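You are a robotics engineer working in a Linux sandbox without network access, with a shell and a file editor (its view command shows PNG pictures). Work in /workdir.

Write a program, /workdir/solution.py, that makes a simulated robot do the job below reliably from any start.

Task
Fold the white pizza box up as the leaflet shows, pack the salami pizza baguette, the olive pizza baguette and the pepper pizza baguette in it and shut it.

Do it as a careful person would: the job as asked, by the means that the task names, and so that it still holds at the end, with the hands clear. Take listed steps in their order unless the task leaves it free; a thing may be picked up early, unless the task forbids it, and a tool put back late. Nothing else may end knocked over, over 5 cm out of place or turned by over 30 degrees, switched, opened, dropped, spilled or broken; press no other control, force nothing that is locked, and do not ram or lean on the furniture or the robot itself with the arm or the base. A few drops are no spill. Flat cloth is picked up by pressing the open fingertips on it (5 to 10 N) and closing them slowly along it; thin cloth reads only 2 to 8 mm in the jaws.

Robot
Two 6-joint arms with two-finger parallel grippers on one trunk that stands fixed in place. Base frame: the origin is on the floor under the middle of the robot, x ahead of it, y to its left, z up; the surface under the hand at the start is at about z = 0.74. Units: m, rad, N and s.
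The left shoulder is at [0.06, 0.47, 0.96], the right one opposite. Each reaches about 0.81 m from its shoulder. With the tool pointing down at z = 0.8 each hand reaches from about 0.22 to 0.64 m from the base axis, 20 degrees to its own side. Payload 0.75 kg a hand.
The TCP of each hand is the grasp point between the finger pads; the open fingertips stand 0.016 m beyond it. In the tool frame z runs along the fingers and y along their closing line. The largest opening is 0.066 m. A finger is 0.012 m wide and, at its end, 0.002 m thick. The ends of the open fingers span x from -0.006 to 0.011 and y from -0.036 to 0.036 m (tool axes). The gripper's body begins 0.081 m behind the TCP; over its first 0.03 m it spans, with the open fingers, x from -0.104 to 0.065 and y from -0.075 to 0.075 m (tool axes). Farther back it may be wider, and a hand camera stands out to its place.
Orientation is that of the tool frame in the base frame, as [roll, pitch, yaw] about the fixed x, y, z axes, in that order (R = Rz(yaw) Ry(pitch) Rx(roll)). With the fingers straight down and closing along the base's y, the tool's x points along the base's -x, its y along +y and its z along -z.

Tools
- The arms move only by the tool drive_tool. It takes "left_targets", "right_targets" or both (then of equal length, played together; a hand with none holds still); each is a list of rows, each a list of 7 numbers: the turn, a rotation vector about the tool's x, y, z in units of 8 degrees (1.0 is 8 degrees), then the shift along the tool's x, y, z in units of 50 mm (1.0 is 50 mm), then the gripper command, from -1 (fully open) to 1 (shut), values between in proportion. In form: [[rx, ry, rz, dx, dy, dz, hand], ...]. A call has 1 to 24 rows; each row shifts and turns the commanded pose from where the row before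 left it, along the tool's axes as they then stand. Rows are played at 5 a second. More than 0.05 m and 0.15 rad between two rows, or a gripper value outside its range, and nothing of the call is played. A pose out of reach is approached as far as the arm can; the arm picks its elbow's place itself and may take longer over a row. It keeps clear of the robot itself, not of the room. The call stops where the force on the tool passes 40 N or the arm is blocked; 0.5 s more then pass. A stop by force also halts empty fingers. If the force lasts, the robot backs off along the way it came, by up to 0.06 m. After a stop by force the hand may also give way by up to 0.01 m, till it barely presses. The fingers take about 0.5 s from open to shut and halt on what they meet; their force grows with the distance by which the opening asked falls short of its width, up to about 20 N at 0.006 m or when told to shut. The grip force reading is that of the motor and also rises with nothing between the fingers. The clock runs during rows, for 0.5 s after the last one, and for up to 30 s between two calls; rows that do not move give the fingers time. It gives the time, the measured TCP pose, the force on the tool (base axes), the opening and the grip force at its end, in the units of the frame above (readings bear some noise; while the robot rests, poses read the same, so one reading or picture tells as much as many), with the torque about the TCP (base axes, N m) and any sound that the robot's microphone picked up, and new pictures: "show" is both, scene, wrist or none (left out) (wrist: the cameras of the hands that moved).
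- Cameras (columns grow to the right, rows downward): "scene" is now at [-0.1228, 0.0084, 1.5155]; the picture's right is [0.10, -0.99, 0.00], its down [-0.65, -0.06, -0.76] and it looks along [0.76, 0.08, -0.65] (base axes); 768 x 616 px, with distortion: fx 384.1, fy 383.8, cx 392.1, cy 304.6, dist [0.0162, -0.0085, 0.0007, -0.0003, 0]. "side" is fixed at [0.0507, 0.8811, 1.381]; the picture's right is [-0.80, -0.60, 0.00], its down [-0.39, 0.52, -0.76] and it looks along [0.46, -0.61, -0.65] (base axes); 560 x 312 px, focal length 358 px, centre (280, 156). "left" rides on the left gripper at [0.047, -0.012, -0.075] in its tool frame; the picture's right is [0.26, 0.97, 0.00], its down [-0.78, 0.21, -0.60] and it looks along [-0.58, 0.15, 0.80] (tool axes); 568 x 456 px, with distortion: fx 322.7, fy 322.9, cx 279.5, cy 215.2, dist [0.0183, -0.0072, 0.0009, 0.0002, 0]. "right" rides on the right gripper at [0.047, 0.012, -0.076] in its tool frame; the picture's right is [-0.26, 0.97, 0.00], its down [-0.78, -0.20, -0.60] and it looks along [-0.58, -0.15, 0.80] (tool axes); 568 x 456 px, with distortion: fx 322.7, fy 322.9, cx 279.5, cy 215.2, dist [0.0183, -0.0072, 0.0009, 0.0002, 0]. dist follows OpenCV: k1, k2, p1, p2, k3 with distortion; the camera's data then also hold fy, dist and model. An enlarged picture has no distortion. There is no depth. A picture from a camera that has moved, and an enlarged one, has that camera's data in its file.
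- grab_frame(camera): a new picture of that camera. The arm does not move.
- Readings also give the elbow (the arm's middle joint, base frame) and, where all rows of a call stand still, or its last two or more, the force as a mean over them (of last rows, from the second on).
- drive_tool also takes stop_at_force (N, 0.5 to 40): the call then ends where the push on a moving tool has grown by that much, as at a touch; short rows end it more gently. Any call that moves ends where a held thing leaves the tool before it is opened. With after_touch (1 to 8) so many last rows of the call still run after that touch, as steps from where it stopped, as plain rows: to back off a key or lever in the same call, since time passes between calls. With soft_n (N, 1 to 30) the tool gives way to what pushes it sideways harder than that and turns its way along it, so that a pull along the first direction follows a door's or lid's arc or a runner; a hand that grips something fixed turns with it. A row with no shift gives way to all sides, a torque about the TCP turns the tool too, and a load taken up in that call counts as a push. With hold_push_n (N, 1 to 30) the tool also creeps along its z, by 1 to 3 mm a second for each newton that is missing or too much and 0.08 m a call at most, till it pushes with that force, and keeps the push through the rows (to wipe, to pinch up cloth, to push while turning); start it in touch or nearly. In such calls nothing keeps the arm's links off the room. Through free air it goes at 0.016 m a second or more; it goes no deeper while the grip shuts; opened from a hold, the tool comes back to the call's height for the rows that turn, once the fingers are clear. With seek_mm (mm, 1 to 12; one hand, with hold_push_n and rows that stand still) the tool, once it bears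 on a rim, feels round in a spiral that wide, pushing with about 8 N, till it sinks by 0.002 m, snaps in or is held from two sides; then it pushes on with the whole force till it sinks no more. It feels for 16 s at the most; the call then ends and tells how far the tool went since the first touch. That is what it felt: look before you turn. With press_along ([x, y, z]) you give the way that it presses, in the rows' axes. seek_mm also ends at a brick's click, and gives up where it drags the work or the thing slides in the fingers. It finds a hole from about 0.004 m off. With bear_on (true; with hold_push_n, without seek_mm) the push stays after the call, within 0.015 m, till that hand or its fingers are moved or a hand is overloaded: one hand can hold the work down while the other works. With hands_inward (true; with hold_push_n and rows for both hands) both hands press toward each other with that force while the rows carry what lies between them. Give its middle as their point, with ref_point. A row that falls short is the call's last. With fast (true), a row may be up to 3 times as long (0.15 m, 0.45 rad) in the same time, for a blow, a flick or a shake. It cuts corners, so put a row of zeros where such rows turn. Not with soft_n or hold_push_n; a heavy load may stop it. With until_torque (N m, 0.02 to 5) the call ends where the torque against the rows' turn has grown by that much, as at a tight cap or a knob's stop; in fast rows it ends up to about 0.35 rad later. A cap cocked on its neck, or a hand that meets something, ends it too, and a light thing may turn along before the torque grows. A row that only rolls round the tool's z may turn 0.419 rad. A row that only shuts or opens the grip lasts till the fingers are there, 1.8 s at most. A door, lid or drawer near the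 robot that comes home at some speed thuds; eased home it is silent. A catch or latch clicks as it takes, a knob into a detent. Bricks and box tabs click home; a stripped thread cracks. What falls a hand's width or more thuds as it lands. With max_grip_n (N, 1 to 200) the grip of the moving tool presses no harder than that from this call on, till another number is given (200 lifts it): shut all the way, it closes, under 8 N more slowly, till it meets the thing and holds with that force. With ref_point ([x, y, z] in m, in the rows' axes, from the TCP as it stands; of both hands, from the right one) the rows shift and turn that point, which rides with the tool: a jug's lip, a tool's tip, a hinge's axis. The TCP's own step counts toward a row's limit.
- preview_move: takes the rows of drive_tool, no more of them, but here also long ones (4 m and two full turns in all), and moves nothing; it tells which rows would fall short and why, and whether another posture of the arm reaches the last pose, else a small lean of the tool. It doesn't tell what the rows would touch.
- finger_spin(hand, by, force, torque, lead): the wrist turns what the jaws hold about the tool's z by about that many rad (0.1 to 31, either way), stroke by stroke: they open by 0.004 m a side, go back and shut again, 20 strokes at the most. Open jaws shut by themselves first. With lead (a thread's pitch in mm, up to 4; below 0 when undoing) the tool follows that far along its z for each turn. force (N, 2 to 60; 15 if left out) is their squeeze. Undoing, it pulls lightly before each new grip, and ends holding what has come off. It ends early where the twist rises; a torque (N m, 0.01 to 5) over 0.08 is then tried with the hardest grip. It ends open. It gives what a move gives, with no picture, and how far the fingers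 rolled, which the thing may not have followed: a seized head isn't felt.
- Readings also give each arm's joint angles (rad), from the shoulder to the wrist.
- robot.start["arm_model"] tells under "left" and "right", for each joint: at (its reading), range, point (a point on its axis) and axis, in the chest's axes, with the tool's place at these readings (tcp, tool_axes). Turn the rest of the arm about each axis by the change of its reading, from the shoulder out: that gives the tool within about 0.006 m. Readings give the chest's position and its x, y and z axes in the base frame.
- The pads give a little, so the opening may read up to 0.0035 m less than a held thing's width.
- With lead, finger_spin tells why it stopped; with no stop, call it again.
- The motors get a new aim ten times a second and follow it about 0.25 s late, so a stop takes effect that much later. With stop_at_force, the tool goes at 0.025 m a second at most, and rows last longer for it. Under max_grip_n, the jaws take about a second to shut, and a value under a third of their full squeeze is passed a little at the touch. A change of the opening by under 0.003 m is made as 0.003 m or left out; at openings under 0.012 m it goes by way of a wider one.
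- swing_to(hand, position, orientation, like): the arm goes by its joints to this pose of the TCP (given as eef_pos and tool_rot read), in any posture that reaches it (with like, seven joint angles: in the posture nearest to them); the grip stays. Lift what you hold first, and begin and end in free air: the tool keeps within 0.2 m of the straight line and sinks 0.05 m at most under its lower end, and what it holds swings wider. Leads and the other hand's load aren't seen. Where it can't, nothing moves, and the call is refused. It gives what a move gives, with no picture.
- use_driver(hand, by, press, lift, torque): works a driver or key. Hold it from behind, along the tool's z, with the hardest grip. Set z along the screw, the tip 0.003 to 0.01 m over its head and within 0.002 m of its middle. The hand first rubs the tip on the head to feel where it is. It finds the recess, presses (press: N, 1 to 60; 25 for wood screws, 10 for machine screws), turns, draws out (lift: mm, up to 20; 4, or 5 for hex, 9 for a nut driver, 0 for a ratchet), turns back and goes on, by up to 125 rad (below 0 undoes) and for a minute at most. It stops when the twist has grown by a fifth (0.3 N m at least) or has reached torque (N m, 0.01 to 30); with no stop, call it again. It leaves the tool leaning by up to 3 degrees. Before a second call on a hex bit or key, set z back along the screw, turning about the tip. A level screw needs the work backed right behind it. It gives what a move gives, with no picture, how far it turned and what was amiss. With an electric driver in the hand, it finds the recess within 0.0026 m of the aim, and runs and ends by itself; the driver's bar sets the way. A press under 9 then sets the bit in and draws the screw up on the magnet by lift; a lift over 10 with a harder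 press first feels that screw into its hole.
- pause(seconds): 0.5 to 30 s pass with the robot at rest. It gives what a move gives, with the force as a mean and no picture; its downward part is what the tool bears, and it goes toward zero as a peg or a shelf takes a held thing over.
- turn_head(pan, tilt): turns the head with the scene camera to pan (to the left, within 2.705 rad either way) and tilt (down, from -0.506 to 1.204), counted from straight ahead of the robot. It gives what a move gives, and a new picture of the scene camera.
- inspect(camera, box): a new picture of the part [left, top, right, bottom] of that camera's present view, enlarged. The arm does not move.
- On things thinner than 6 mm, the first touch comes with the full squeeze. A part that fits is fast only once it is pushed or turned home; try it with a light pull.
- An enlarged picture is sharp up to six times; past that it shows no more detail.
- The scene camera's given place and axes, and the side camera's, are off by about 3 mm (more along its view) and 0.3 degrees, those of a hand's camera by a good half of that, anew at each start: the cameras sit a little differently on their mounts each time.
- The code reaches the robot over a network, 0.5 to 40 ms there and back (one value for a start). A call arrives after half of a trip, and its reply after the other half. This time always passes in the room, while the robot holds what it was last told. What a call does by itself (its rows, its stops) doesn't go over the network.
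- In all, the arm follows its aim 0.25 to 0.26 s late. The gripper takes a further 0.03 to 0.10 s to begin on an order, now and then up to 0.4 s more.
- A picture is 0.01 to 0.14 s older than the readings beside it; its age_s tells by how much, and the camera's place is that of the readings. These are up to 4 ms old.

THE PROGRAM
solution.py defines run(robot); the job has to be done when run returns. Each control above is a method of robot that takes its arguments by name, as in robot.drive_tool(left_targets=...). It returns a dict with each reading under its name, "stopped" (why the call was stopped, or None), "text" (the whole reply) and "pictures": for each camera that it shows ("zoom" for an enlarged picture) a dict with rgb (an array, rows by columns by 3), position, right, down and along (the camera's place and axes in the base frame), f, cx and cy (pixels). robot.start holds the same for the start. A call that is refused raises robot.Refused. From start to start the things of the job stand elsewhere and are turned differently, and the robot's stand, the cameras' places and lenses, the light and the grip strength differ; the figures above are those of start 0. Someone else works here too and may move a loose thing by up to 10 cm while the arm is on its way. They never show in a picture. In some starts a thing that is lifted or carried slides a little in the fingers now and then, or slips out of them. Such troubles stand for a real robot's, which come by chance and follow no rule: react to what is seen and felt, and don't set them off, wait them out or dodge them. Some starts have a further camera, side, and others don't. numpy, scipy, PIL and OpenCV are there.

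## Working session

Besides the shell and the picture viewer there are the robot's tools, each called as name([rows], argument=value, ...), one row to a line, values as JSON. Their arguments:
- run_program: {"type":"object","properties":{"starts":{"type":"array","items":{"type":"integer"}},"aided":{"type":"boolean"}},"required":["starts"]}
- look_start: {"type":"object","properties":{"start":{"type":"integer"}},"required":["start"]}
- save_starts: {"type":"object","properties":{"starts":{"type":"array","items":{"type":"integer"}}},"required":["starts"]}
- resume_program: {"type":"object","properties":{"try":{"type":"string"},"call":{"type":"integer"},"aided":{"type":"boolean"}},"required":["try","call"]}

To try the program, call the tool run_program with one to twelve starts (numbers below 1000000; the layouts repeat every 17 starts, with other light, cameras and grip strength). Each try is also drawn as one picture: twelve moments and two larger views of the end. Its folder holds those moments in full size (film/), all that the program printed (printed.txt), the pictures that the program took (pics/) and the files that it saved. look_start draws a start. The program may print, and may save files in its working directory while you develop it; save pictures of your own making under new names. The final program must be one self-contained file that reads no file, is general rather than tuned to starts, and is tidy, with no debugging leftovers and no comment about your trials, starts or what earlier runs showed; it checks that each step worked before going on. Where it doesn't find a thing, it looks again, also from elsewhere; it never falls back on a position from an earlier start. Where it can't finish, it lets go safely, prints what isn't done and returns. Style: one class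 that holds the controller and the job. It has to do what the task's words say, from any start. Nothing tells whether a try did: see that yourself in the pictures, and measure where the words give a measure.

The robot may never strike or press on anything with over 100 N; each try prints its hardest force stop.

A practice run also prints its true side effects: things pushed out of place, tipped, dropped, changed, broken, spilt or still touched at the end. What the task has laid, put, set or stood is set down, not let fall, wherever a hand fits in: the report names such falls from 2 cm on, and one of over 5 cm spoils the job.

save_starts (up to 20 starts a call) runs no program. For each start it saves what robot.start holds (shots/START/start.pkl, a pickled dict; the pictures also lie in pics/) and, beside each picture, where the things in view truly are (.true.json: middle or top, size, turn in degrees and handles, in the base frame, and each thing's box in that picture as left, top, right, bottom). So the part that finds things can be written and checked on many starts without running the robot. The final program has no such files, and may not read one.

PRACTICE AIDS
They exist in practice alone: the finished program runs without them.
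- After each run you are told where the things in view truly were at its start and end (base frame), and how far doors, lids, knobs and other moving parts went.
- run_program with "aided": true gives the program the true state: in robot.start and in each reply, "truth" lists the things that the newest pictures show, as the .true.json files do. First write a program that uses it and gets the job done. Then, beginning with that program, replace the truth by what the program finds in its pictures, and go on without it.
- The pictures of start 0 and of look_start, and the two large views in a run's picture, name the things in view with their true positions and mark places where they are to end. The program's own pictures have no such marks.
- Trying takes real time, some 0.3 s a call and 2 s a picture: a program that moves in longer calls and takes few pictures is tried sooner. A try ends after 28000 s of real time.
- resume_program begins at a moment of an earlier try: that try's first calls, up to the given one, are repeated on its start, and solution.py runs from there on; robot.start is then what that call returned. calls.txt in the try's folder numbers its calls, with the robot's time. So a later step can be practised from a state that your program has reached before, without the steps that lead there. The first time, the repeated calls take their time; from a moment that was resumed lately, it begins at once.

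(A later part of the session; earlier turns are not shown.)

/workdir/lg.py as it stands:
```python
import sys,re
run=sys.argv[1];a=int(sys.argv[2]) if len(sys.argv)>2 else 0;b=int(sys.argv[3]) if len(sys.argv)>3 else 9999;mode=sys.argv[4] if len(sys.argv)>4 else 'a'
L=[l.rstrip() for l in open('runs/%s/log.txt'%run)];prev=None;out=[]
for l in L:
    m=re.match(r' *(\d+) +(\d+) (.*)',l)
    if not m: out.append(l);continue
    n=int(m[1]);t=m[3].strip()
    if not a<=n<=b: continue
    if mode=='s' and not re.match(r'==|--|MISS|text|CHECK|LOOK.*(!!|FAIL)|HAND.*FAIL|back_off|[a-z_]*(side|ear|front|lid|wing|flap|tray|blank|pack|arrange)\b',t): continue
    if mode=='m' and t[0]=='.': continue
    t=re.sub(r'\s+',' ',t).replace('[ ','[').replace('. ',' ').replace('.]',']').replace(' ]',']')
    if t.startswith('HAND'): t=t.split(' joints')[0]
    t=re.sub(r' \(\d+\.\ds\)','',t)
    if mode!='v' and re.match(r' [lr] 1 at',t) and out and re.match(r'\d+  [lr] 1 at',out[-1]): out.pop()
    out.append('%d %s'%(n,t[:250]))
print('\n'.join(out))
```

```bash
cd /workdir && cat src/e_pack.py && cat wrap.py && cat dev.json mk.sh
```

```text
    # ---- Packing ----

    def from_room(self, point, tool, opening):
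        return self.to_box(point), self.box_frame()[1].T @ tool, opening

    def baguette_grip(self, arm, point, yaw, pitch):
        """The open jaws round a baguette's middle, leaning along it toward the shoulder."""
        along = Rz(yaw)[:, 0] * np.sign(Rz(yaw)[:, 0] @ (point - SHOULDER[arm.name]))
        tip = point + (0, 0, TRAY_FLOOR + 0.0025 + 0.004 * sind(pitch))
        return self.from_room(tip, Rz(heading(along)) @ Ry(-pitch) @ DOWN, OPEN)

    def slot_grip(self, arm, kind, pitch, box):
        turn = rotmat((0, 0, box[3]))
        slot = box[:3] + turn @ vec(SLOTS[kind], 0.007 * SENSE[arm.name], CARD - TRAY_FLOOR)
        return self.baguette_grip(arm, slot, heading(turn[:, 1]), min(pitch, 26))

    def packing_way(self, kind, point, yaw, box):
        """The arm and the least pitch with which one grip takes a baguette to its slot, if any."""
        for pitch, arm in product((0, 10, 18, 26, 35), self.arms):
            if pitch > 26 and arm is self.left and box[1] - point[1] < 0.238:
                continue
            poses = self.baguette_grip(arm, point, yaw, pitch), self.slot_grip(arm, kind, pitch, box)
            if all(self.reaches(arm, *moved(pose, (0, 0, lift))[:2]) for pose in poses for lift in (0, LIFT)):
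                return arm, pitch
        return None

    def arrange(self, food):
        """Move the box, and the tray as little as will do, till each baguette can go to its slot."""
        room = self.tray[0][0] - self.edge - 0.09 if self.tray else 0
        shifts = product(np.linspace(0, -max(room, 0), 13), np.linspace(0, 0.12 * bool(self.tray), 13), [0])
        for shift, gap in product(sorted(map(np.array, shifts), key=np.linalg.norm), (0.122, 0.142)):
            box = vec(max(0.378, self.edge + 0.075), self.free[0] + shift[1] + gap, self.state[BOX[2]], 0)
            if box[1] < min(self.free[1] - 0.3, 0.26) and all(
                    self.packing_way(kind, point + (shift + (slack, 0, 0)) * self.on_tray(point), yaw,
                                     box + (slack, 0, 0, 0))
                    for kind, (point, yaw) in food.items() for slack in (0, 0.008)):
                if not self.stands_at(box[:2], 0.006):
                    self.hold_box(box[:2], 0.006)
                    self.release_box()
                if shift.any():
                    self.drag_tray(shift)
                return
        raise RuntimeError("a baguette is out of reach")

    def on_tray(self, point):
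        return bool(self.tray) and outside(((point - self.tray[0]) @ Rz(self.tray[1]))[:2], TRAY) < 0

    def drag_tray(self, shift):
        """Slide the tray by two fingertips that press on a free strip of its floor."""
        food = self.find_food()
        if not self.tray:
            raise RuntimeError("the tray can't be made out")
        middle, yaw = self.tray
        strips = [middle + Rz(yaw) @ vec(along, 0, 0) for along in np.arange(-0.07, 0, 0.002)]
        strip = max(strips[::-1], key=lambda p: min([0.04] + [
            outside(((p - point) @ Rz(turn))[:2], SAUCE) for point, turn in food.values()]))
        for pitch, arm in product((0, 8, 16, 24), self.arms[::-1]):
            poses = [self.from_room(strip + way + (0, 0, 0.012), Rz(yaw) @ Ry(-pitch) @ DOWN, 0.06)
                     for way in (0, shift)]
            if all(self.reaches(arm, *pose[:2]) for pose in poses):
                break
        hover = moved(poses[0], (0, 0, 0.07))
        self.travel(arm, self.solve(arm, *hover[:2]), hover[2])
        view = self.hand_view(arm)
        for point, turn in food.values():
            if outside(((strip - point) @ Rz(turn))[:2], SAUCE) < 0.03:
                self.sight_baguette(view, point, turn)
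        self.arrive(arm, moved(poses[0], (0, 0, 0.02)))
        self.follow(arm, poses[:1], stride=0.006)
        self.drag(arm, shift, 9)
        self.park(arm)
        self.find_food()
        self.tray_moved = self.tray_moved + (self.tray[0] - middle if self.tray else shift)

    def sight_baguette(self, view, point, yaw, height=SAUCE_HEIGHT):
        """Place a baguette exactly by a hand's camera."""
        matches = self.outlines(view, view.sauce, SAUCE, point, 0.03, yaw + np.arange(-12, 13), height, 0.001)
        if not matches or matches[0][0] < 0.2:
            raise RuntimeError("the baguette isn't where it was")
        return matches[0][1:]

    def grasp_baguette(self, arm, point, yaw, pitch):
        hover = moved(self.baguette_grip(arm, point, yaw, pitch), (0, 0, LIFT))
        self.travel(arm, self.solve(arm, *hover[:2]), OPEN)
        pose = self.baguette_grip(arm, *self.sight_baguette(self.hand_view(arm), point, yaw), pitch)
        self.arrive(arm, moved(pose, (0, 0, 0.028)))
        self.follow(arm, [pose], stride=0.006)
        for _ in range(3):
            self.set_jaws(arm, [0] * 8, max_grip_n=4.5)
            if self.width(arm) < 0.052:
                break
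            self.shift(arm, (0, 0, 0.002))
        self.follow(arm, [(*moved(self.hand(arm), (0, 0, LIFT))[:2], 0.0)], stride=0.012)
        self.check_load(arm)

    def check_load(self, arm):
        if not 0.036 < self.width(arm) < 0.054:
            raise RuntimeError("the baguette isn't in the hand")

    def pack(self, kind):
        """Take one baguette from the tray and set it down in its slot."""
        self.look()
        food = self.find_food()
        wanted = {name: food[name] for name in SLOTS if name in food and not self.in_box(food[name][0])}
        if kind not in wanted:
            raise RuntimeError(f"the {kind} baguette is not to be seen")
        if not all(self.packing_way(name, *at, self.state[BOX]) for name, at in wanted.items()):
            self.arrange(wanted)
            wanted = self.find_food()
        way = kind in wanted and self.packing_way(kind, *wanted[kind], self.state[BOX])
        if not way:
            raise RuntimeError(f"the {kind} baguette is out of reach")
        arm, pitch = way
        self.grasp_baguette(arm, *wanted[kind], pitch)
        for _ in range(2):
            slot = (*self.slot_grip(arm, kind, pitch, self.state[BOX])[:2], 0.0)
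            self.follow(arm, [moved(slot, (0, 0, LIFT))], stride=0.015)
            self.look()
        self.arrive(arm, moved(slot, (0, 0, 0.03)))
        self.check_load(arm)
        self.follow(arm, [slot], stride=0.005)
        if kind == "olive":
            self.shift(arm, (0.022, 0, 0), stride=0.004, may_stop=True)
        self.set_jaws(arm, [self.width(arm) + 0.008] * 4, max_grip_n=200)
        self.shift(arm, (0, 0, LIFT), stride=0.012)
        self.clear_view(arm, {})

    def in_box(self, point):
        return np.abs(self.to_box(point)[:2]).max() < 0.085

    def is_packed(self, kind):
        food = self.find_food()
        return kind in food and self.in_box(food[kind][0])

    # ---- Step 9: shutting ----

    def behind_lid(self, back, lid, out=0.09, off=0.005):
        """The left hand's shut fingers on the outside of the lid, this far out from its hinge."""
        point = self.on_panel("lid", vec(0, 0.1559 + out, -off), {"back wall": back, "lid": lid})[0]
        slope = back + lid
        tool = Rx(min(slope - 132, -22 - 0.6 * np.clip(slope - 135, 0, 25))) @ Ry(-15) @ DOWN
        return point, self.leaning(self.left, point, tool), 0.0

    def push_lid(self, first, last, out):
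        self.follow(self.left, [self.behind_lid(90, lid, out) for lid in steps(first, last, 3)])
        point = self.hand(self.left, self.joints(self.left))[0]
        if np.linalg.norm(point - self.hand(self.left)[0]) > 0.013:
            raise RuntimeError("the lid catches")

    def shut_lid(self):
        """The left hand pushes the lid down; the right one backs the box and tucks the flap in."""
        left, right = self.arms

        def at_front(y, z):
            return vec(-0.02, y, z), Rx(40) @ JAWS_X_FLIPPED, 0.0

        self.fold_lid_edges()
        self.hold_box((self.edge + 0.125, np.clip(self.free[1] - 0.45, self.free[0] + 0.125, self.lid_place()[1])))
        back, lid = self.angle("back wall"), self.angle("lid")
        self.approach(left, self.behind_lid(back, lid, off=0.02), self.behind_lid(back, lid, 0.13, 0.06))
        self.follow(left, [self.behind_lid(back + (90 - back) * share, lid + (25 - lid) * share)
                           for share in steps(0, 1, 0.08)])
        self.push_lid(25, 37, 0.09)
        self.let_go(right, 0.024, 0.09)
        self.follow(right, [at_front(-0.135, 0.08), at_front(-0.13, 0.04)])
        self.arrive(right, at_front(-0.114, 0.035))
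        self.push_lid(37, 47, 0.09)
        self.push_lid(47, 57, 0.09)
        self.follow(left, [self.behind_lid(90, 57 + k, 0.09 + 0.008 * k) for k in range(1, 11)])
        self.follow(right, [at_front(-0.125, 0.04)])
        self.arrive(right, at_front(-0.125, 0.07))
        self.push_lid(67, 76, 0.17)
        self.follow(right, [at_front(-0.092, 0.07)], stride=0.005)
        self.push_lid(76, 84, 0.17)
        self.follow(right, [at_front(-0.125, 0.07), at_front(-0.125, 0.04)])
        self.follow(left, [self.behind_lid(90, lid, 0.17) for lid in steps(84, 93, 2)])
        self.wait(10)
        self.shift(left, (0, 0, 0.06), stride=0.01)
        self.shift(right, (0, -0.02, 0.06))
        self.expect({"back wall": 90, "lid": 90, "flap": 90, "near wing": 90, "far wing": 90})
        self.park(right)
        self.wait(10)
        self.clear_view(left, {})

    def is_shut(self):
        return self.angle("back wall") + self.angle("lid") > 175 and self.angle("flap") > 80

    # ---- The job ----

    def survey(self):
        """Find the box and the table, and learn the arms' errors from views of the flat blank."""
        for arm in self.arms:
            self.park(arm)
        self.find_box()
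        self.measure_table(self.zoom_on(self.card_points(), 0.2))
        self.find_food()
        views = {"left": [((-0.05, 0.26, 0.11), Rx(-45) @ Ry(-22) @ DOWN), ((0.06, 0.1, 0.09), Ry(-45) @ JAWS_X),
                          ((-0.08, 0.08, 0.08), Ry(40) @ JAWS_X), ((0, -0.08, 0.08), JAWS_X_FLIPPED)],
                 "right": [((-0.05, -0.2, 0.15), Rz(60) @ Ry(-38) @ DOWN),
                           ((-0.06, -0.12, 0.08), Rx(27) @ JAWS_X_FLIPPED)]}
        for arm in self.arms:
            for point, tool in views[arm.name]:
                q = self.solve(arm, vec(*point), self.leaning(arm, vec(*point), tool))
                if within(q, JOINT_EASE) and self.gaps(arm, [(q, OPEN)])[0] > 0.025:
                    self.travel(arm, q, OPEN)
                    self.look(arm)
            self.park(arm)
        self.surveyed = True

    def back_off(self):
        """Set down what is held, let go, park the arms and look at everything anew."""
        for arm in self.arms:
            if np.abs(arm.aim - PARKED).max() > 0.1:
                self.take_over(arm)
                arm.adrift = True
                if arm.opening == 0 and self.width(arm) > 0.03:
                    drop = max(self.hand(arm)[0][2] - 0.007, 0)
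                    self.shift(arm, (0, 0, -drop), stride=0.004, stop_at_force=6, may_stop=True)
                self.set_jaws(arm, [min(OPEN, self.width(arm) + 0.015)] * 3, max_grip_n=200, may_stop=True)
                self.follow(arm, [drawn_back(self.hand(arm), 0.07)], stride=0.012, may_stop=True)
                arm.adrift = True
        self.unseen.update(HINGE)
        for arm in self.arms:
            self.park(arm)
        self.find_box()

    def attempt(self, aim, done, step):
        """Repeat a step until a look shows it done, backing off whenever it misses."""
        for _ in range(TRIES):
            if done():
                return
            try:
                step()
            except RuntimeError as miss:
                print(f"Trying to {aim}: {miss}.")
                self.back_off()
        if not done():
            raise RuntimeError(f"could not {aim}")

    def plan(self):
        """What is to be done in order: its name, how to tell that it is done, and how to do it."""
        def stands(hinge, least):
            return lambda: self.angle(hinge) > least

        return [
            ("survey the table", lambda: self.surveyed, self.survey),
            ("raise the near side wall", stands("near side", 72), self.raise_near_side),
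            ("raise the far side wall", stands("far side", 80), self.raise_far_side),
            ("set the near side wall upright", stands("near side", 80), self.raise_near_side),
            ("fold the ears in", lambda: not self.open_ears(), self.fold_ears),
            ("lock the front wall", lambda: self.angle("front wall") > 82 and self.front_fold() > 150,
             self.lock_front),
            ("raise the lid", self.lid_is_up, self.raise_lid),
            ("fold the wings and the flap in", lambda: min(map(self.angle, NAMES[-3:])) > 74,
             self.fold_lid_edges),
            ("let go of the box", lambda: not self.holds(self.right), self.release_box),
            *[(f"pack the {kind} baguette", partial(self.is_packed, kind), partial(self.pack, kind))
              for kind in SLOTS],
            ("put the tray back", lambda: np.linalg.norm(self.tray_moved) < 0.02,
             lambda: self.drag_tray(-self.tray_moved)),
            ("shut the lid", self.is_shut, self.shut_lid),
        ]

    def run(self):
        plan = self.plan()
        for number, step in enumerate(plan):
            try:
                self.attempt(*step)
            except RuntimeError as failure:
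                print(f"Stopped: {failure}. Not done: {', '.join(aim for aim, *_ in plan[number:])}.")
                return
        print("The box is folded, packed and shut.")


def run(robot):
    BoxPacker(robot).run()
"""dev wrapper round job.py: logs against the truth, checkpoints for resume_program"""
import json,glob,pickle,traceback,time,os
from job import *
import job,boxm
np.set_printoptions(precision=1,suppress=True,linewidth=190)
CFG=json.load(open('/workdir/dev.json'))
TN=lambda h:'white pizza box '+h.replace('near wing','left lid wing').replace('far wing','right lid wing').replace('near','left').replace('far','right').replace('flap','lid flap')
SH=dict(zip(HINGE,'NS FS NB FB NF FF FW WT IW BW LID NW FWi FL'.split()))
TRACE='''drag survey drag_blank start_near_side start_far_side crease_side restore_blank fold_back_ear fold_front_ear fold_ears raise_front lock_front hold_box release_box raise_lid
fold_wing fold_flap arrange drag_tray grasp_baguette pack shut_lid push_lid back_off approach pinch carry crease let_go press_down park regain find_box'''.split()
def short(a):
    if isinstance(a,SimpleNamespace): return getattr(a,'name','view')
    if isinstance(a,(str,int)): return str(a)
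    if isinstance(a,float): return '%.3g'%a
    if isinstance(a,tuple) and len(a)==3 and isinstance(a[0],np.ndarray): return str((a[0]*1000).round())
    if isinstance(a,(tuple,np.ndarray)) and len(a) in(2,3) and np.isscalar(a[0]): return str((np.array(a)*1000).round())
    return ''
class Dev(BoxPacker):
    def __init__(s,robot):
        s.f=open('log.txt','w');s.n=0;s.T={};s.depth=0;s.rec=[];s.first=0;s.adepth=0
        super().__init__(robot);s.see(robot.start) if 0 else s.note(robot.start)
    def log(s,*a): print('%4d %5.0f'%(s.n,s.reading['time_s']),' '*s.depth,*a,file=s.f,flush=True)
    def note(s,r):
        if r.get('truth'):
            s.now={t['name']:t for t in r['truth']};s.T.update(s.now)
    def call(s,control,**k):
        s.n+=1
        try: r=super().call(control,**k)
        except RuntimeError: s.n-=CFG.get('refused_uncounted',0);raise
        s.note(r)
        extra=[l for l in r['text'].split('\n') if l and not l.startswith(('left_','right_','time_s','chest','head pan','left joints','right joints','stops so'))]
        if control in('drive_tool','swing_to') and (extra or r.get('stopped')): s.log('  text:',r.get('stopped'),str(extra)[:300])
        return r
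    def play(s,arms,courses,*a,**k):
        try: return super().play(arms,courses,*a,**k)
        finally:
            for arm in arms:
                p,R,_=s.hand(arm,s.joints(arm));P,Q,w=s.hand(arm)
                s.rec.append(dict(kind='lag',n=s.n,arm=arm.name,aim=arm.aim.copy(),sent=arm.sent.copy(),way=arm.way.copy(),q=s.joints(arm),by=[f.name for f in traceback.extract_stack()][-8:-1],adrift=arm.adrift,z=p[2]))
                s.log('  .',arm.name[0],'%d'%len(courses[0]),'at',(p*1000).round(1),'off',((p-P)*1000).round(1),'%.1f°'%np.degrees(np.linalg.norm(rotvec(R.T@Q))),'w %.1f/%.0f'%(s.width(arm)*1000,w*1000),'F',np.array(s.read(arm,'contact_force')).round(),' '.join(x for x in k if x!='may_stop'))
            if CFG.get('film') and any(f.name in CFG['film'] for f in traceback.extract_stack()) and traceback.extract_stack()[-2].name!='travel':
                s.call('inspect',camera='scene',box=s.dbox());s.log('   film',s.truth_line())
    def dbox(s):
        sc=s.scene;cam=np.array(sc['position']),np.array([sc['right'],sc['down'],sc['along']]).T
        px=project(sc,cam,s.card_points());return np.clip([px.min(0)-25,px.max(0)+25],0,(768,616)).astype(int).ravel().tolist()
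    def true_state(s):
        if 'white pizza box' not in getattr(s,'now',{}): return None
        c,B=boxm.true_box(s.now);return np.r_[c,np.radians(heading(B[:,0]))],{h:s.now[TN(h)]['now'] for h in HINGE if TN(h) in s.now}
    def truth_line(s):
        t=s.true_state()
        if not t: return ''
        return 'true box %s %.1f '%((t[0][:2]*1000).round(),np.degrees(t[0][3]))+' '.join('%s%.0f'%(SH[h],a) for h,a in t[1].items() if abs(a)>2)
    def refine(s,*a):
        r=super().refine(*a);s.share=r[2];return r
    def keep(s,kind,view,*args):
        s.rec.append(dict(kind=kind,n=s.n,thumb=view.picture['rgb'][::40,::40].copy(),pic={k:v for k,v in view.picture.items() if k!='rgb'},arm=view.arm and view.arm.name,reading={k:v for k,v in s.reading.items() if k not in('pictures','truth')},state=s.state.copy(),doubt=s.doubt.copy(),unseen=set(s.unseen),resting=s.resting.copy(),args=args,truth=s.true_state(),things=getattr(s,'now',None),aims=[(a.aim.copy(),a.opening) for a in s.arms]))
    def fit_box(s,view,*a):
        if s.T:
            for h in sorted(s.unseen) if len(s.unseen)<9 else []:
                if TN(h) not in s.now:
                    now=s.now;sc=s.scene;cam=np.array(sc['position']),np.array([sc['right'],sc['down'],sc['along']]).T
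                    px=project(sc,cam,s.card_points()[CARD_PANEL==NAMES.index(h)].mean(0));s.call('inspect',camera='scene',box=np.clip([px-28,px+28],0,(768,616)).astype(int).ravel().tolist());s.now={**now,**s.now}
        s.keep('box',view,*a);t0=time.process_time();before=s.state[BOX].copy();ok=super().fit_box(view,*a);t=s.true_state();A=s.angles();bad=False
        line='LOOK %s %.2f (%.1fs) box %s %.1f'%('ok' if ok else 'FAIL',s.share,time.process_time()-t0,(s.state[BOX[:2]]*1000).round(),np.degrees(s.state[BOX[3]]))
        if t:
            e=s.state[BOX]-t[0];line+=' err %s %.1f |'%((e[:2]*1000).round(1),np.degrees(e[3]))
            line+=' '.join('%s %.0f/%s%s'%(SH[h],A[h],'%.0f'%t[1][h] if h in t[1] else '?','!!' if abs(A[h]-t[1].get(h,A[h]))>7 else '') for h in HINGE if abs(A[h])>3 or abs(t[1].get(h,0))>3)
            if CFG.get('oracle') and (ok or a[0]>0.03):
                for h,v in t[1].items():
                    if abs(A[h]-v)>7: s.state[HINGE[h]]=s.resting[HINGE[h]-ANGLES[0]]=np.radians(v)
                if np.hypot(*e[:2])>0.006 or abs(e[3])>0.03: s.state[BOX]=t[0];line+=' BOX!!'
                ok=True
        else: line+=' |'+' '.join('%s %.0f'%(SH[h],A[h]) for h in HINGE if abs(A[h])>3)
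        s.log(line,'unseen %s'%[SH[h] for h in s.unseen] if s.unseen else '');return ok
    def fit_hand(s,view):
        s.keep('hand',view);t0=time.process_time();q=s.joints(view.arm);p=s.hand(view.arm,q)[0];ok=super().fit_hand(view)
        s.log('HAND %s %s %.2f (%.1fs) tip moved %s'%(view.arm.name,'ok' if ok else 'FAIL',s.share,time.process_time()-t0,((s.hand(view.arm,q)[0]-p)*1000).round(1)),'joints',np.degrees(s.state[ARM[view.arm.name][:6]]).round(1),'base',(s.state[ARM[view.arm.name][6:9]]*1000).round(1));return ok
    def make_view(s,*a): s.view=super().make_view(*a);return s.view
    def measure_table(s,view): s.keep('table',view);super().measure_table(view);s.log('TABLE edge %.3f free %s'%(s.edge,np.round(s.free,3).tolist()))
    def find_food(s):
        food=super().find_food();s.keep('food',s.view,s.free,s.tray);out=[]
        for k,v in [*food.items(),('tray',s.tray)]:
            t=getattr(s,'now',{}).get('baking tray' if k=='tray' else k+' pizza baguette')
            if v: out.append('%s %s %.0f'%(k,(v[0][:2]*1000).round(),v[1])+(' err %s %.0f'%(((v[0][:2]-t['centre'][:2])*1000).round(),(v[1]-t['yaw']+45)%90-45) if t else ''))
        s.log('FOOD',' | '.join(out));return food
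    def sight_baguette(s,view,p,y,*a):
        s.keep('sight',view,p,y);r=super().sight_baguette(view,p,y,*a);s.log('SIGHT moved',((r[0]-p)*1000).round(1),r[1]-y);return r
    def attempt(s,aim,done,step):
        names=[p[0] for p in s.plan()];top=s.adepth==0;k=names.index(aim) if top else -1
        if top and k<s.first: return
        if top and k>CFG.get('until',99): raise SystemExit
        if top and k>s.first: s.checkpoint(k)
        s.adepth+=1;s.log('==' if top else '--',k,aim)
        def logged():
            try: step()
            except RuntimeError as e: s.log('MISS',e,'<',' < '.join(f.name for f in traceback.extract_tb(e.__traceback__)[::-1] if f.name not in('traced','logged','<lambda>')));raise
        try: super().attempt(aim,done,logged)
        finally: s.adepth-=1
    def back_off(s):
        s.misses=getattr(s,'misses',0)+1
        if s.misses>CFG.get('misses',99):
            s.call('inspect',camera='scene',box=s.dbox());s.log('   film',s.truth_line());raise SystemExit
        super().back_off()
    def checkpoint(s,k):
        s.call('pause',seconds=0.5);r=s.reading
        d={n:v for n,v in s.__dict__.items() if n not in('robot','f','reading','rec','view','misses')};d['first']=k
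        pickle.dump(d,open('ck_%.1f_%.4f_%.4f.pkl'%(r['time_s'],r['left_eef_pos'][0],r['right_eef_pos'][1]),'wb'));s.log('CHECKPOINT',k,'call',s.n)
    def resume(s):
        r=s.reading;key=lambda f:(lambda t,a,b:abs(t-r['time_s'])/3+abs(a-r['left_eef_pos'][0])*300+abs(b-r['right_eef_pos'][1])*300)(*map(float,f.split('ck_')[1][:-4].split('_')))
        f=min(glob.glob('/workdir/runs/*/ck_*.pkl'),key=key);s.__dict__.update(pickle.load(open(f,'rb')));s.log('resume',f,key(f))
def tracer(name):
    def traced(s,*a,**k):
        s.log(name,*[x for x in map(short,a) if x]);s.depth+=1
        try: return getattr(base,name)(s,*a,**k)
        finally: s.depth-=1
    return traced
base=Dev
Dev=type('Dev',(base,),{n:tracer(n) for n in TRACE if hasattr(base,n) and n not in('regain','park')})
def run(robot):
    if robot.start['time_s']>0.5: robot.start.setdefault('pictures',{}).setdefault('scene',None)
    s=Dev(robot)
    try:
        if robot.start['time_s']>0.5: s.resume()
        s.run()
    except SystemExit: print('dev stop at call',s.n)
    except Exception: s.log(traceback.format_exc());print('CRASH',traceback.format_exc()[-300:])
    pickle.dump(s.rec,open('rec.pkl','wb'))
{"until":5,"oracle":true,"misses":2}
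#!/bin/bash
cd /workdir; cat src/a_head.py src/b_move.py src/c_see.py src/d_fold.py src/e_pack.py > job.py; python3 -m pyflakes job.py 2>/dev/null; python3 -c "import job"
```

```bash
cd /workdir && ls runs | tail -12 && python3 lg.py runs/063_start12 250 460 m | cut -c1-210 | head -120; nproc; free -g
```

```text
061_start6
061_start7
062_start10
062_start12
062_start2
062_start7
063_start10
063_start12
063_start2
063_start6
063_start7
064_start2
2
               total        used        free      shared  buff/cache   available
Mem:               3           0           3           0           0           3
Swap:              0           0           0Traceback (most recent call last):
  File "/workdir/lg.py", line 3, in <module>
    L=[l.rstrip() for l in open('runs/%s/log.txt'%run)];prev=None;out=[]
                           ~~~~^^^^^^^^^^^^^^^^^^^^^^^
FileNotFoundError: [Errno 2] No such file or directory: 'runs/runs/063_start12/log.txt'
```

```bash
cd /workdir && cat dry2.py && cat lg.py && cat lagfit.py && cat ev.py
```

```text
"""dry run of job.py on a perfect robot: python3 dry2.py layouts..."""
import sys,pickle,json,glob,traceback,collections
from job import *
import job,boxm
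np.set_printoptions(precision=0,suppress=True,linewidth=190)
EDGE={0:.34,7:.335,13:.34}
class Dry(BoxPacker):
    def __init__(s,i):
        st=pickle.load(open('/workdir/shots/%d/start.pkl'%i,'rb'));s.i=i;s.init=True
        T={t['name']:t for f in glob.glob('/workdir/shots/%s/pics/*.true.json'%i) for t in (lambda j:j if isinstance(j,list) else j['things'])(json.load(open(f)))}
        super().__init__(SimpleNamespace(start=st));s.init=False
        c,B=boxm.true_box(T);s.state[BOX]=(*c,np.radians(heading(B[:,0])))
        t=T.get('baking tray',{'centre':[.543,-.168],'yaw':90});s.tray0=[vec(*t['centre'][:2],.74),t['yaw']%180-90];s.food={}
        for k,n in enumerate(SLOTS):
            t=T.get(n+' pizza baguette',{'centre':[.463+.08*k,-.168],'yaw':90});s.food[n]=(vec(*t['centre'][:2],.74),t['yaw']%180)
        s.worst={};s.notes=[];s.rows=0
        for a in s.arms: a.pinched=False
    def note(s,k,v,limit):
        st=[f.name for f in traceback.extract_stack() if f.filename.endswith('job.py') and f.name not in('run','attempt','<lambda>','follow','shift','set_jaws','arrive','crease','approach','take','press_down','raise_near_side','raise_far_side','fold_lid_edges','clear_view','let_go','pinch')]
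        k=('/'.join(st[-2:] if st[-1] in('travel','carry') else st[-1:]),k)
        if v<limit: s.worst[k]=min(s.worst.get(k,9e9),v)
    def joints(s,a): return super().joints(a) if s.init else a.aim
    def call(s,*a,**k): return {}
    def regain(s,a): a.adrift=False
    def width(s,a): return 0.047 if a.opening==0 and getattr(s,'loaded',0) else (0.002 if a.pinched else 0) if a.opening==0 else a.opening
    def check_pinch(s,a): a.pinched=True
    def let_go(s,a,*x,**k): a.pinched=False;super().let_go(a,*x,**k)
    def play(s,arms,courses,**k):
        s.heard='click click'
        for n,ts in enumerate(zip(*courses)):
            s.rows+=1
            for a,(q,w) in zip(arms,ts):
                j=np.degrees(np.abs(q-a.aim)).max();s.note(a.name[0]+' jump',-j,-22)
                a.aim=q;a.opening=w
                m=np.degrees(np.minimum(q-JOINT_RANGE[0],JOINT_RANGE[1]-q));m[2]-=14;m[4]-=4*(q[4]<1);s.note('%s q%d'%(a.name[0],m.argmin()),m.min(),2.5)
            if n%2 and n<len(courses[0])-1: continue
            B=[s.body(a,a.aim,a.opening) for a in s.arms]
            s.note('hands',cKDTree(B[0]).query(B[1],distance_upper_bound=.03)[0].min()*1000,20)
            for a in arms: s.note(a.name[0]+' room',s.room_gap(B[a is s.right][2*len(FINGER):])*1000,10)
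        return True
    def look(s,arm=None): s.unseen.clear()
    def find_box(s): pass
    def zoom_on(s,*a): pass
    def hand_view(s,a): pass
    def measure_table(s,v):
        s.edge=EDGE.get(s.i,.293);s.find_food();s.free=s.free[0],max(s.free[0]+0.70,s.card_points()[:,1].max()+0.015)
    def find_food(s):
        s.tray=list(s.tray0);s.free=s.tray[0][1]+np.abs(Rz(s.tray[1])[1,:2])@TRAY[:2],s.free[1]
        return dict(s.food)
    def sight_baguette(s,v,p,y,h=0): return p,y
    def drag_tray(s,shift):
        def pd(*a,**k):
            s.food={k:(p+shift*s.on_tray(p),y) for k,(p,y) in s.food.items()};s.tray0[0]=s.tray0[0]+shift
        s.press_down=pd;super().drag_tray(shift);del s.press_down;s.notes.append('tray %s'%(shift[:2]*1000))
    def grasp_baguette(s,a,p,y,pitch): s.loaded=1;s.notes.append('%s%d'%(a.name[0],pitch));super().grasp_baguette(a,p,y,pitch)
    def pack(s,kind): super().pack(kind);s.loaded=0;s.food[kind]=(s.to_room((SLOTS[kind],0,0)),90)
    def is_packed(s,kind): return getattr(s,'p'+kind,0) or s.in_box(s.food[kind][0]) and (setattr(s,'p'+kind,1) or 1)
    def carry(s,place,*a,**k): s.notes.append('%s'%(np.array(place)*1000));super().carry(place,*a,**k)
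    def travel(s,a,q,w):
        try: super().travel(a,q,w)
        except RuntimeError:
            s.notes.append('\n   from %s gap %.0f to %s gap %.0f room %.0f'%(np.degrees(a.aim),s.gaps(a,[(a.aim,w)])[0]*1000,np.degrees(q),s.gaps(a,[(q,w)])[0]*1000,s.room_gap(s.body(a,q,w))*1000));raise
    def back_off(s): raise SystemError(traceback.format_exc().split('\n')[-12:])
def one(i):
    s=Dry(i);err=''
    try: s.run()
    except SystemError as e: err='FAIL '+' < '.join(l.split(' in ')[-1] for l in e.args[0] if ' in ' in l)
    return 'L%d rows %d %s %s\n   %s'%(i,s.rows,' '.join(s.notes),err,'; '.join('%s %s %.0f'%(*k,v) for k,v in s.worst.items()))
if __name__=='__main__':
    from multiprocessing import Pool
    for r in Pool(2).map(one,[int(a) for a in sys.argv[1:]] or range(17),1): print(r)
import sys,re
run=sys.argv[1];a=int(sys.argv[2]) if len(sys.argv)>2 else 0;b=int(sys.argv[3]) if len(sys.argv)>3 else 9999;mode=sys.argv[4] if len(sys.argv)>4 else 'a'
L=[l.rstrip() for l in open('runs/%s/log.txt'%run)];prev=None;out=[]
for l in L:
    m=re.match(r' *(\d+) +(\d+) (.*)',l)
    if not m: out.append(l);continue
    n=int(m[1]);t=m[3].strip()
    if not a<=n<=b: continue
    if mode=='s' and not re.match(r'==|--|MISS|text|CHECK|LOOK.*(!!|FAIL)|HAND.*FAIL|back_off|[a-z_]*(side|ear|front|lid|wing|flap|tray|blank|pack|arrange)\b',t): continue
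    if mode=='m' and t[0]=='.': continue
    t=re.sub(r'\s+',' ',t).replace('[ ','[').replace('. ',' ').replace('.]',']').replace(' ]',']')
    if t.startswith('HAND'): t=t.split(' joints')[0]
    t=re.sub(r' \(\d+\.\ds\)','',t)
    if mode!='v' and re.match(r' [lr] 1 at',t) and out and re.match(r'\d+  [lr] 1 at',out[-1]): out.pop()
    out.append('%d %s'%(n,t[:250]))
print('\n'.join(out))
import sys,glob,pickle
from job import *
np.set_printoptions(precision=2,suppress=True,linewidth=190)
D=[]
for run in sys.argv[1:]:
    for r in pickle.load(open(run+'/rec.pkl','rb')):
        if r['kind']=='lag' and not r['adrift'] and ('travel' in r['by'] or r['by'][-2:]==['approach','follow']) and np.abs(r['way']).min()>0: r['run']=run;D.append(r)
print(len(D))
A=np.array([r['aim'] for r in D]);S=np.array([r['sent'] for r in D]);W=np.array([r['way'] for r in D]);Q=np.array([r['q'] for r in D]);tr=np.array(['travel' in r['by'] for r in D])
lag=np.degrees(S-Q);res=np.degrees(A-Q)
out=UPPER_ARM*np.sin(A[:,1]+UPPER_ARM_BEND)+FOREARM*np.sin(A[:,1]+A[:,2])-.42
for run in sys.argv[1:]:
    for arm in('left','right'):
        m=np.array([r['run']==run and r['arm']==arm for r in D])
        if m.any(): print(run,arm,m.sum(),'res mean',res[m].mean(0),'sd',res[m].std(0))
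FK=[arm_frames(r['arm'],r['aim']) for r in D]
def grav(r,f,j):
    p,R,ax,o=f;c=p-R[:,2]*0.12;mid=(o[2]+o[3])/2
    return [np.cross(c-o[j],[0,0,-1])@ax[j]]+([np.cross(mid-o[j],[0,0,-1])@ax[j]] if j<3 else [])
for name,m in(('travel',tr),('follow',~tr)):
  print(name,m.sum())
  for j in range(6):
    X=np.c_[np.ones(len(D)),out,W[:,j],W[:,j]*out];c=np.linalg.lstsq(X[m],lag[m,j],rcond=None)[0]
    G=np.array([grav(r,f,j)[0] for r,f in zip(D,FK)]);X2=np.c_[np.ones(len(D)),G,W[:,j],W[:,j]*np.abs(G)];c2=np.linalg.lstsq(X2[m],lag[m,j],rcond=None)[0]
    print(j,c,'sd %.2f'%(lag[m,j]-X[m]@c).std(),'| grav',c2,'sd %.2f'%(lag[m,j]-X2[m]@c2).std(),'old rms %.2f'%np.sqrt((res[m,j]**2).mean()))
"""offline replay of looks: python3 ev.py runs/062_start2[:call,call] ...   (with calls: draws /tmp/ev.png)"""
import sys,pickle,os,glob,time
os.environ['OMP_NUM_THREADS']='1'
from job import *
import job,montage
np.set_printoptions(precision=1,suppress=True,linewidth=190)
SH=dict(zip(HINGE,'NS FS NB FB NF FF FW WT IW BW LID NW FWi FL'.split()))
class Off(BoxPacker):
    def refine(s,*a):
        r=super().refine(*a);s.share=r[2];return r
def picfile(run,r):
    import json
    key=lambda p:np.r_[p['f'],p['cx'],p['cy'],np.array(p['position'])*1000,p['age_s']*1000]
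    fs=sorted(glob.glob('%s/pics/*_%s.json'%(run,r['arm'] or 'zoom')),key=lambda g:int(g.split('/')[-1].split('_')[0]));fs=[f for f in fs if 'true' not in f]
    d=np.array([np.abs(key(json.load(open(f)))-key(r['pic'])).sum() for f in fs]);c=[f for f,x in zip(fs,d) if x<d.min()+0.01]
    if len(c)>1 and 'thumb' in r: c.sort(key=lambda f:np.abs(cv2.imread(f[:-4]+'png')[::40,::40,::-1].astype(int)-r['thumb']).sum())
    return c[0][:-4]+'png'
def load(run,r):
    s=Off(SimpleNamespace(start={**r['reading'],'pictures':{'scene':None}}));n=len(r['state'])
    s.state[:n]=r['state'];s.doubt[:n,:n]=r['doubt'];s.unseen=set(r['unseen']);s.resting=r.get('resting',s.state[ANGLES])
    for a,(q,w) in zip(s.arms,r['aims']): a.aim,a.opening=q,w
    f=picfile(run,r)
    pic={**r['pic'],'rgb':cv2.imread(f)[...,::-1].copy()}
    return s,s.make_view(pic,r['arm'] and getattr(s,r['arm']))
def draw(s,v,state=None,name='/tmp/ev.png',im=None,col=(0,0,255)):
    im=v.picture['rgb'][...,::-1].copy() if im is None else im;e=s.visible_edges(v,s.state if state is None else state)
    for p in e.pixel: cv2.circle(im,tuple((p*16).astype(int).tolist()),16,col,-1,cv2.LINE_AA,4)
    cv2.imwrite(name,im);return im
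def one(a):
    run,r,pic=a;s,v=load(run,r);t0=time.process_time()
    if r['kind']=='hand':
        q=s.joints(v.arm);p=s.hand(v.arm,q)[0];ok=s.fit_hand(v);line='HAND %s %.2f moved %s'%(ok,s.share,(s.hand(v.arm,q)[0]-p)*1000);bad=not ok
    else:
        ok=s.fit_box(v,*r['args']);t=r['truth'];A=s.angles();line='%s %.2f (%.1fs) '%(ok,s.share,time.process_time()-t0);bad=not ok
        if t:
            e=s.state[BOX]-t[0];line+='err %s %.1f '%(e[:2]*1000,np.degrees(e[3]));bad|=np.hypot(*e[:2])>0.006
            for h in HINGE:
                if abs(A[h])>3 or abs(t[1].get(h,0))>3:
                    b=abs(A[h]-t[1].get(h,A[h]))>5;bad|=b;line+=' %s %.0f/%s%s'%(SH[h],A[h],'%.0f'%t[1][h] if h in t[1] else '?','!!'*int(b))
    if pic: draw(s,v,name='/tmp/ev_%s_%d.png'%(run[-7:].replace('/',''),r['n']))
    return bad,'%s:%d %s'%(run[5:],r['n'],line)
if __name__=='__main__':
    from multiprocessing import Pool
    jobs=[];every='-v' in sys.argv
    for a in sys.argv[1:]:
        if a[0]=='-': continue
        run,_,calls=a.partition(':');calls=[int(c) for c in calls.split(',') if c]
        jobs+=[(run,r,bool(calls)) for r in pickle.load(open(run+'/rec.pkl','rb')) if (r['n'] in calls and r['kind'] in('box','hand') if calls else r['kind']==('hand' if '-h' in sys.argv else 'box') and ('-f' not in sys.argv or r['unseen']))]
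    res=Pool(2).map(one,jobs,1)
    for (bad,l),j in zip(res,jobs):
        if bad or every or j[2]: print(l)
    print(sum(b for b,_ in res),'bad of',len(res))
    fs=['/tmp/ev_%s_%d.png'%(run[-7:].replace('/',''),r['n']) for run,r,p in jobs if p]
    if fs: montage.montage(fs,'/tmp/ev.png',min(2,len(fs)))
```

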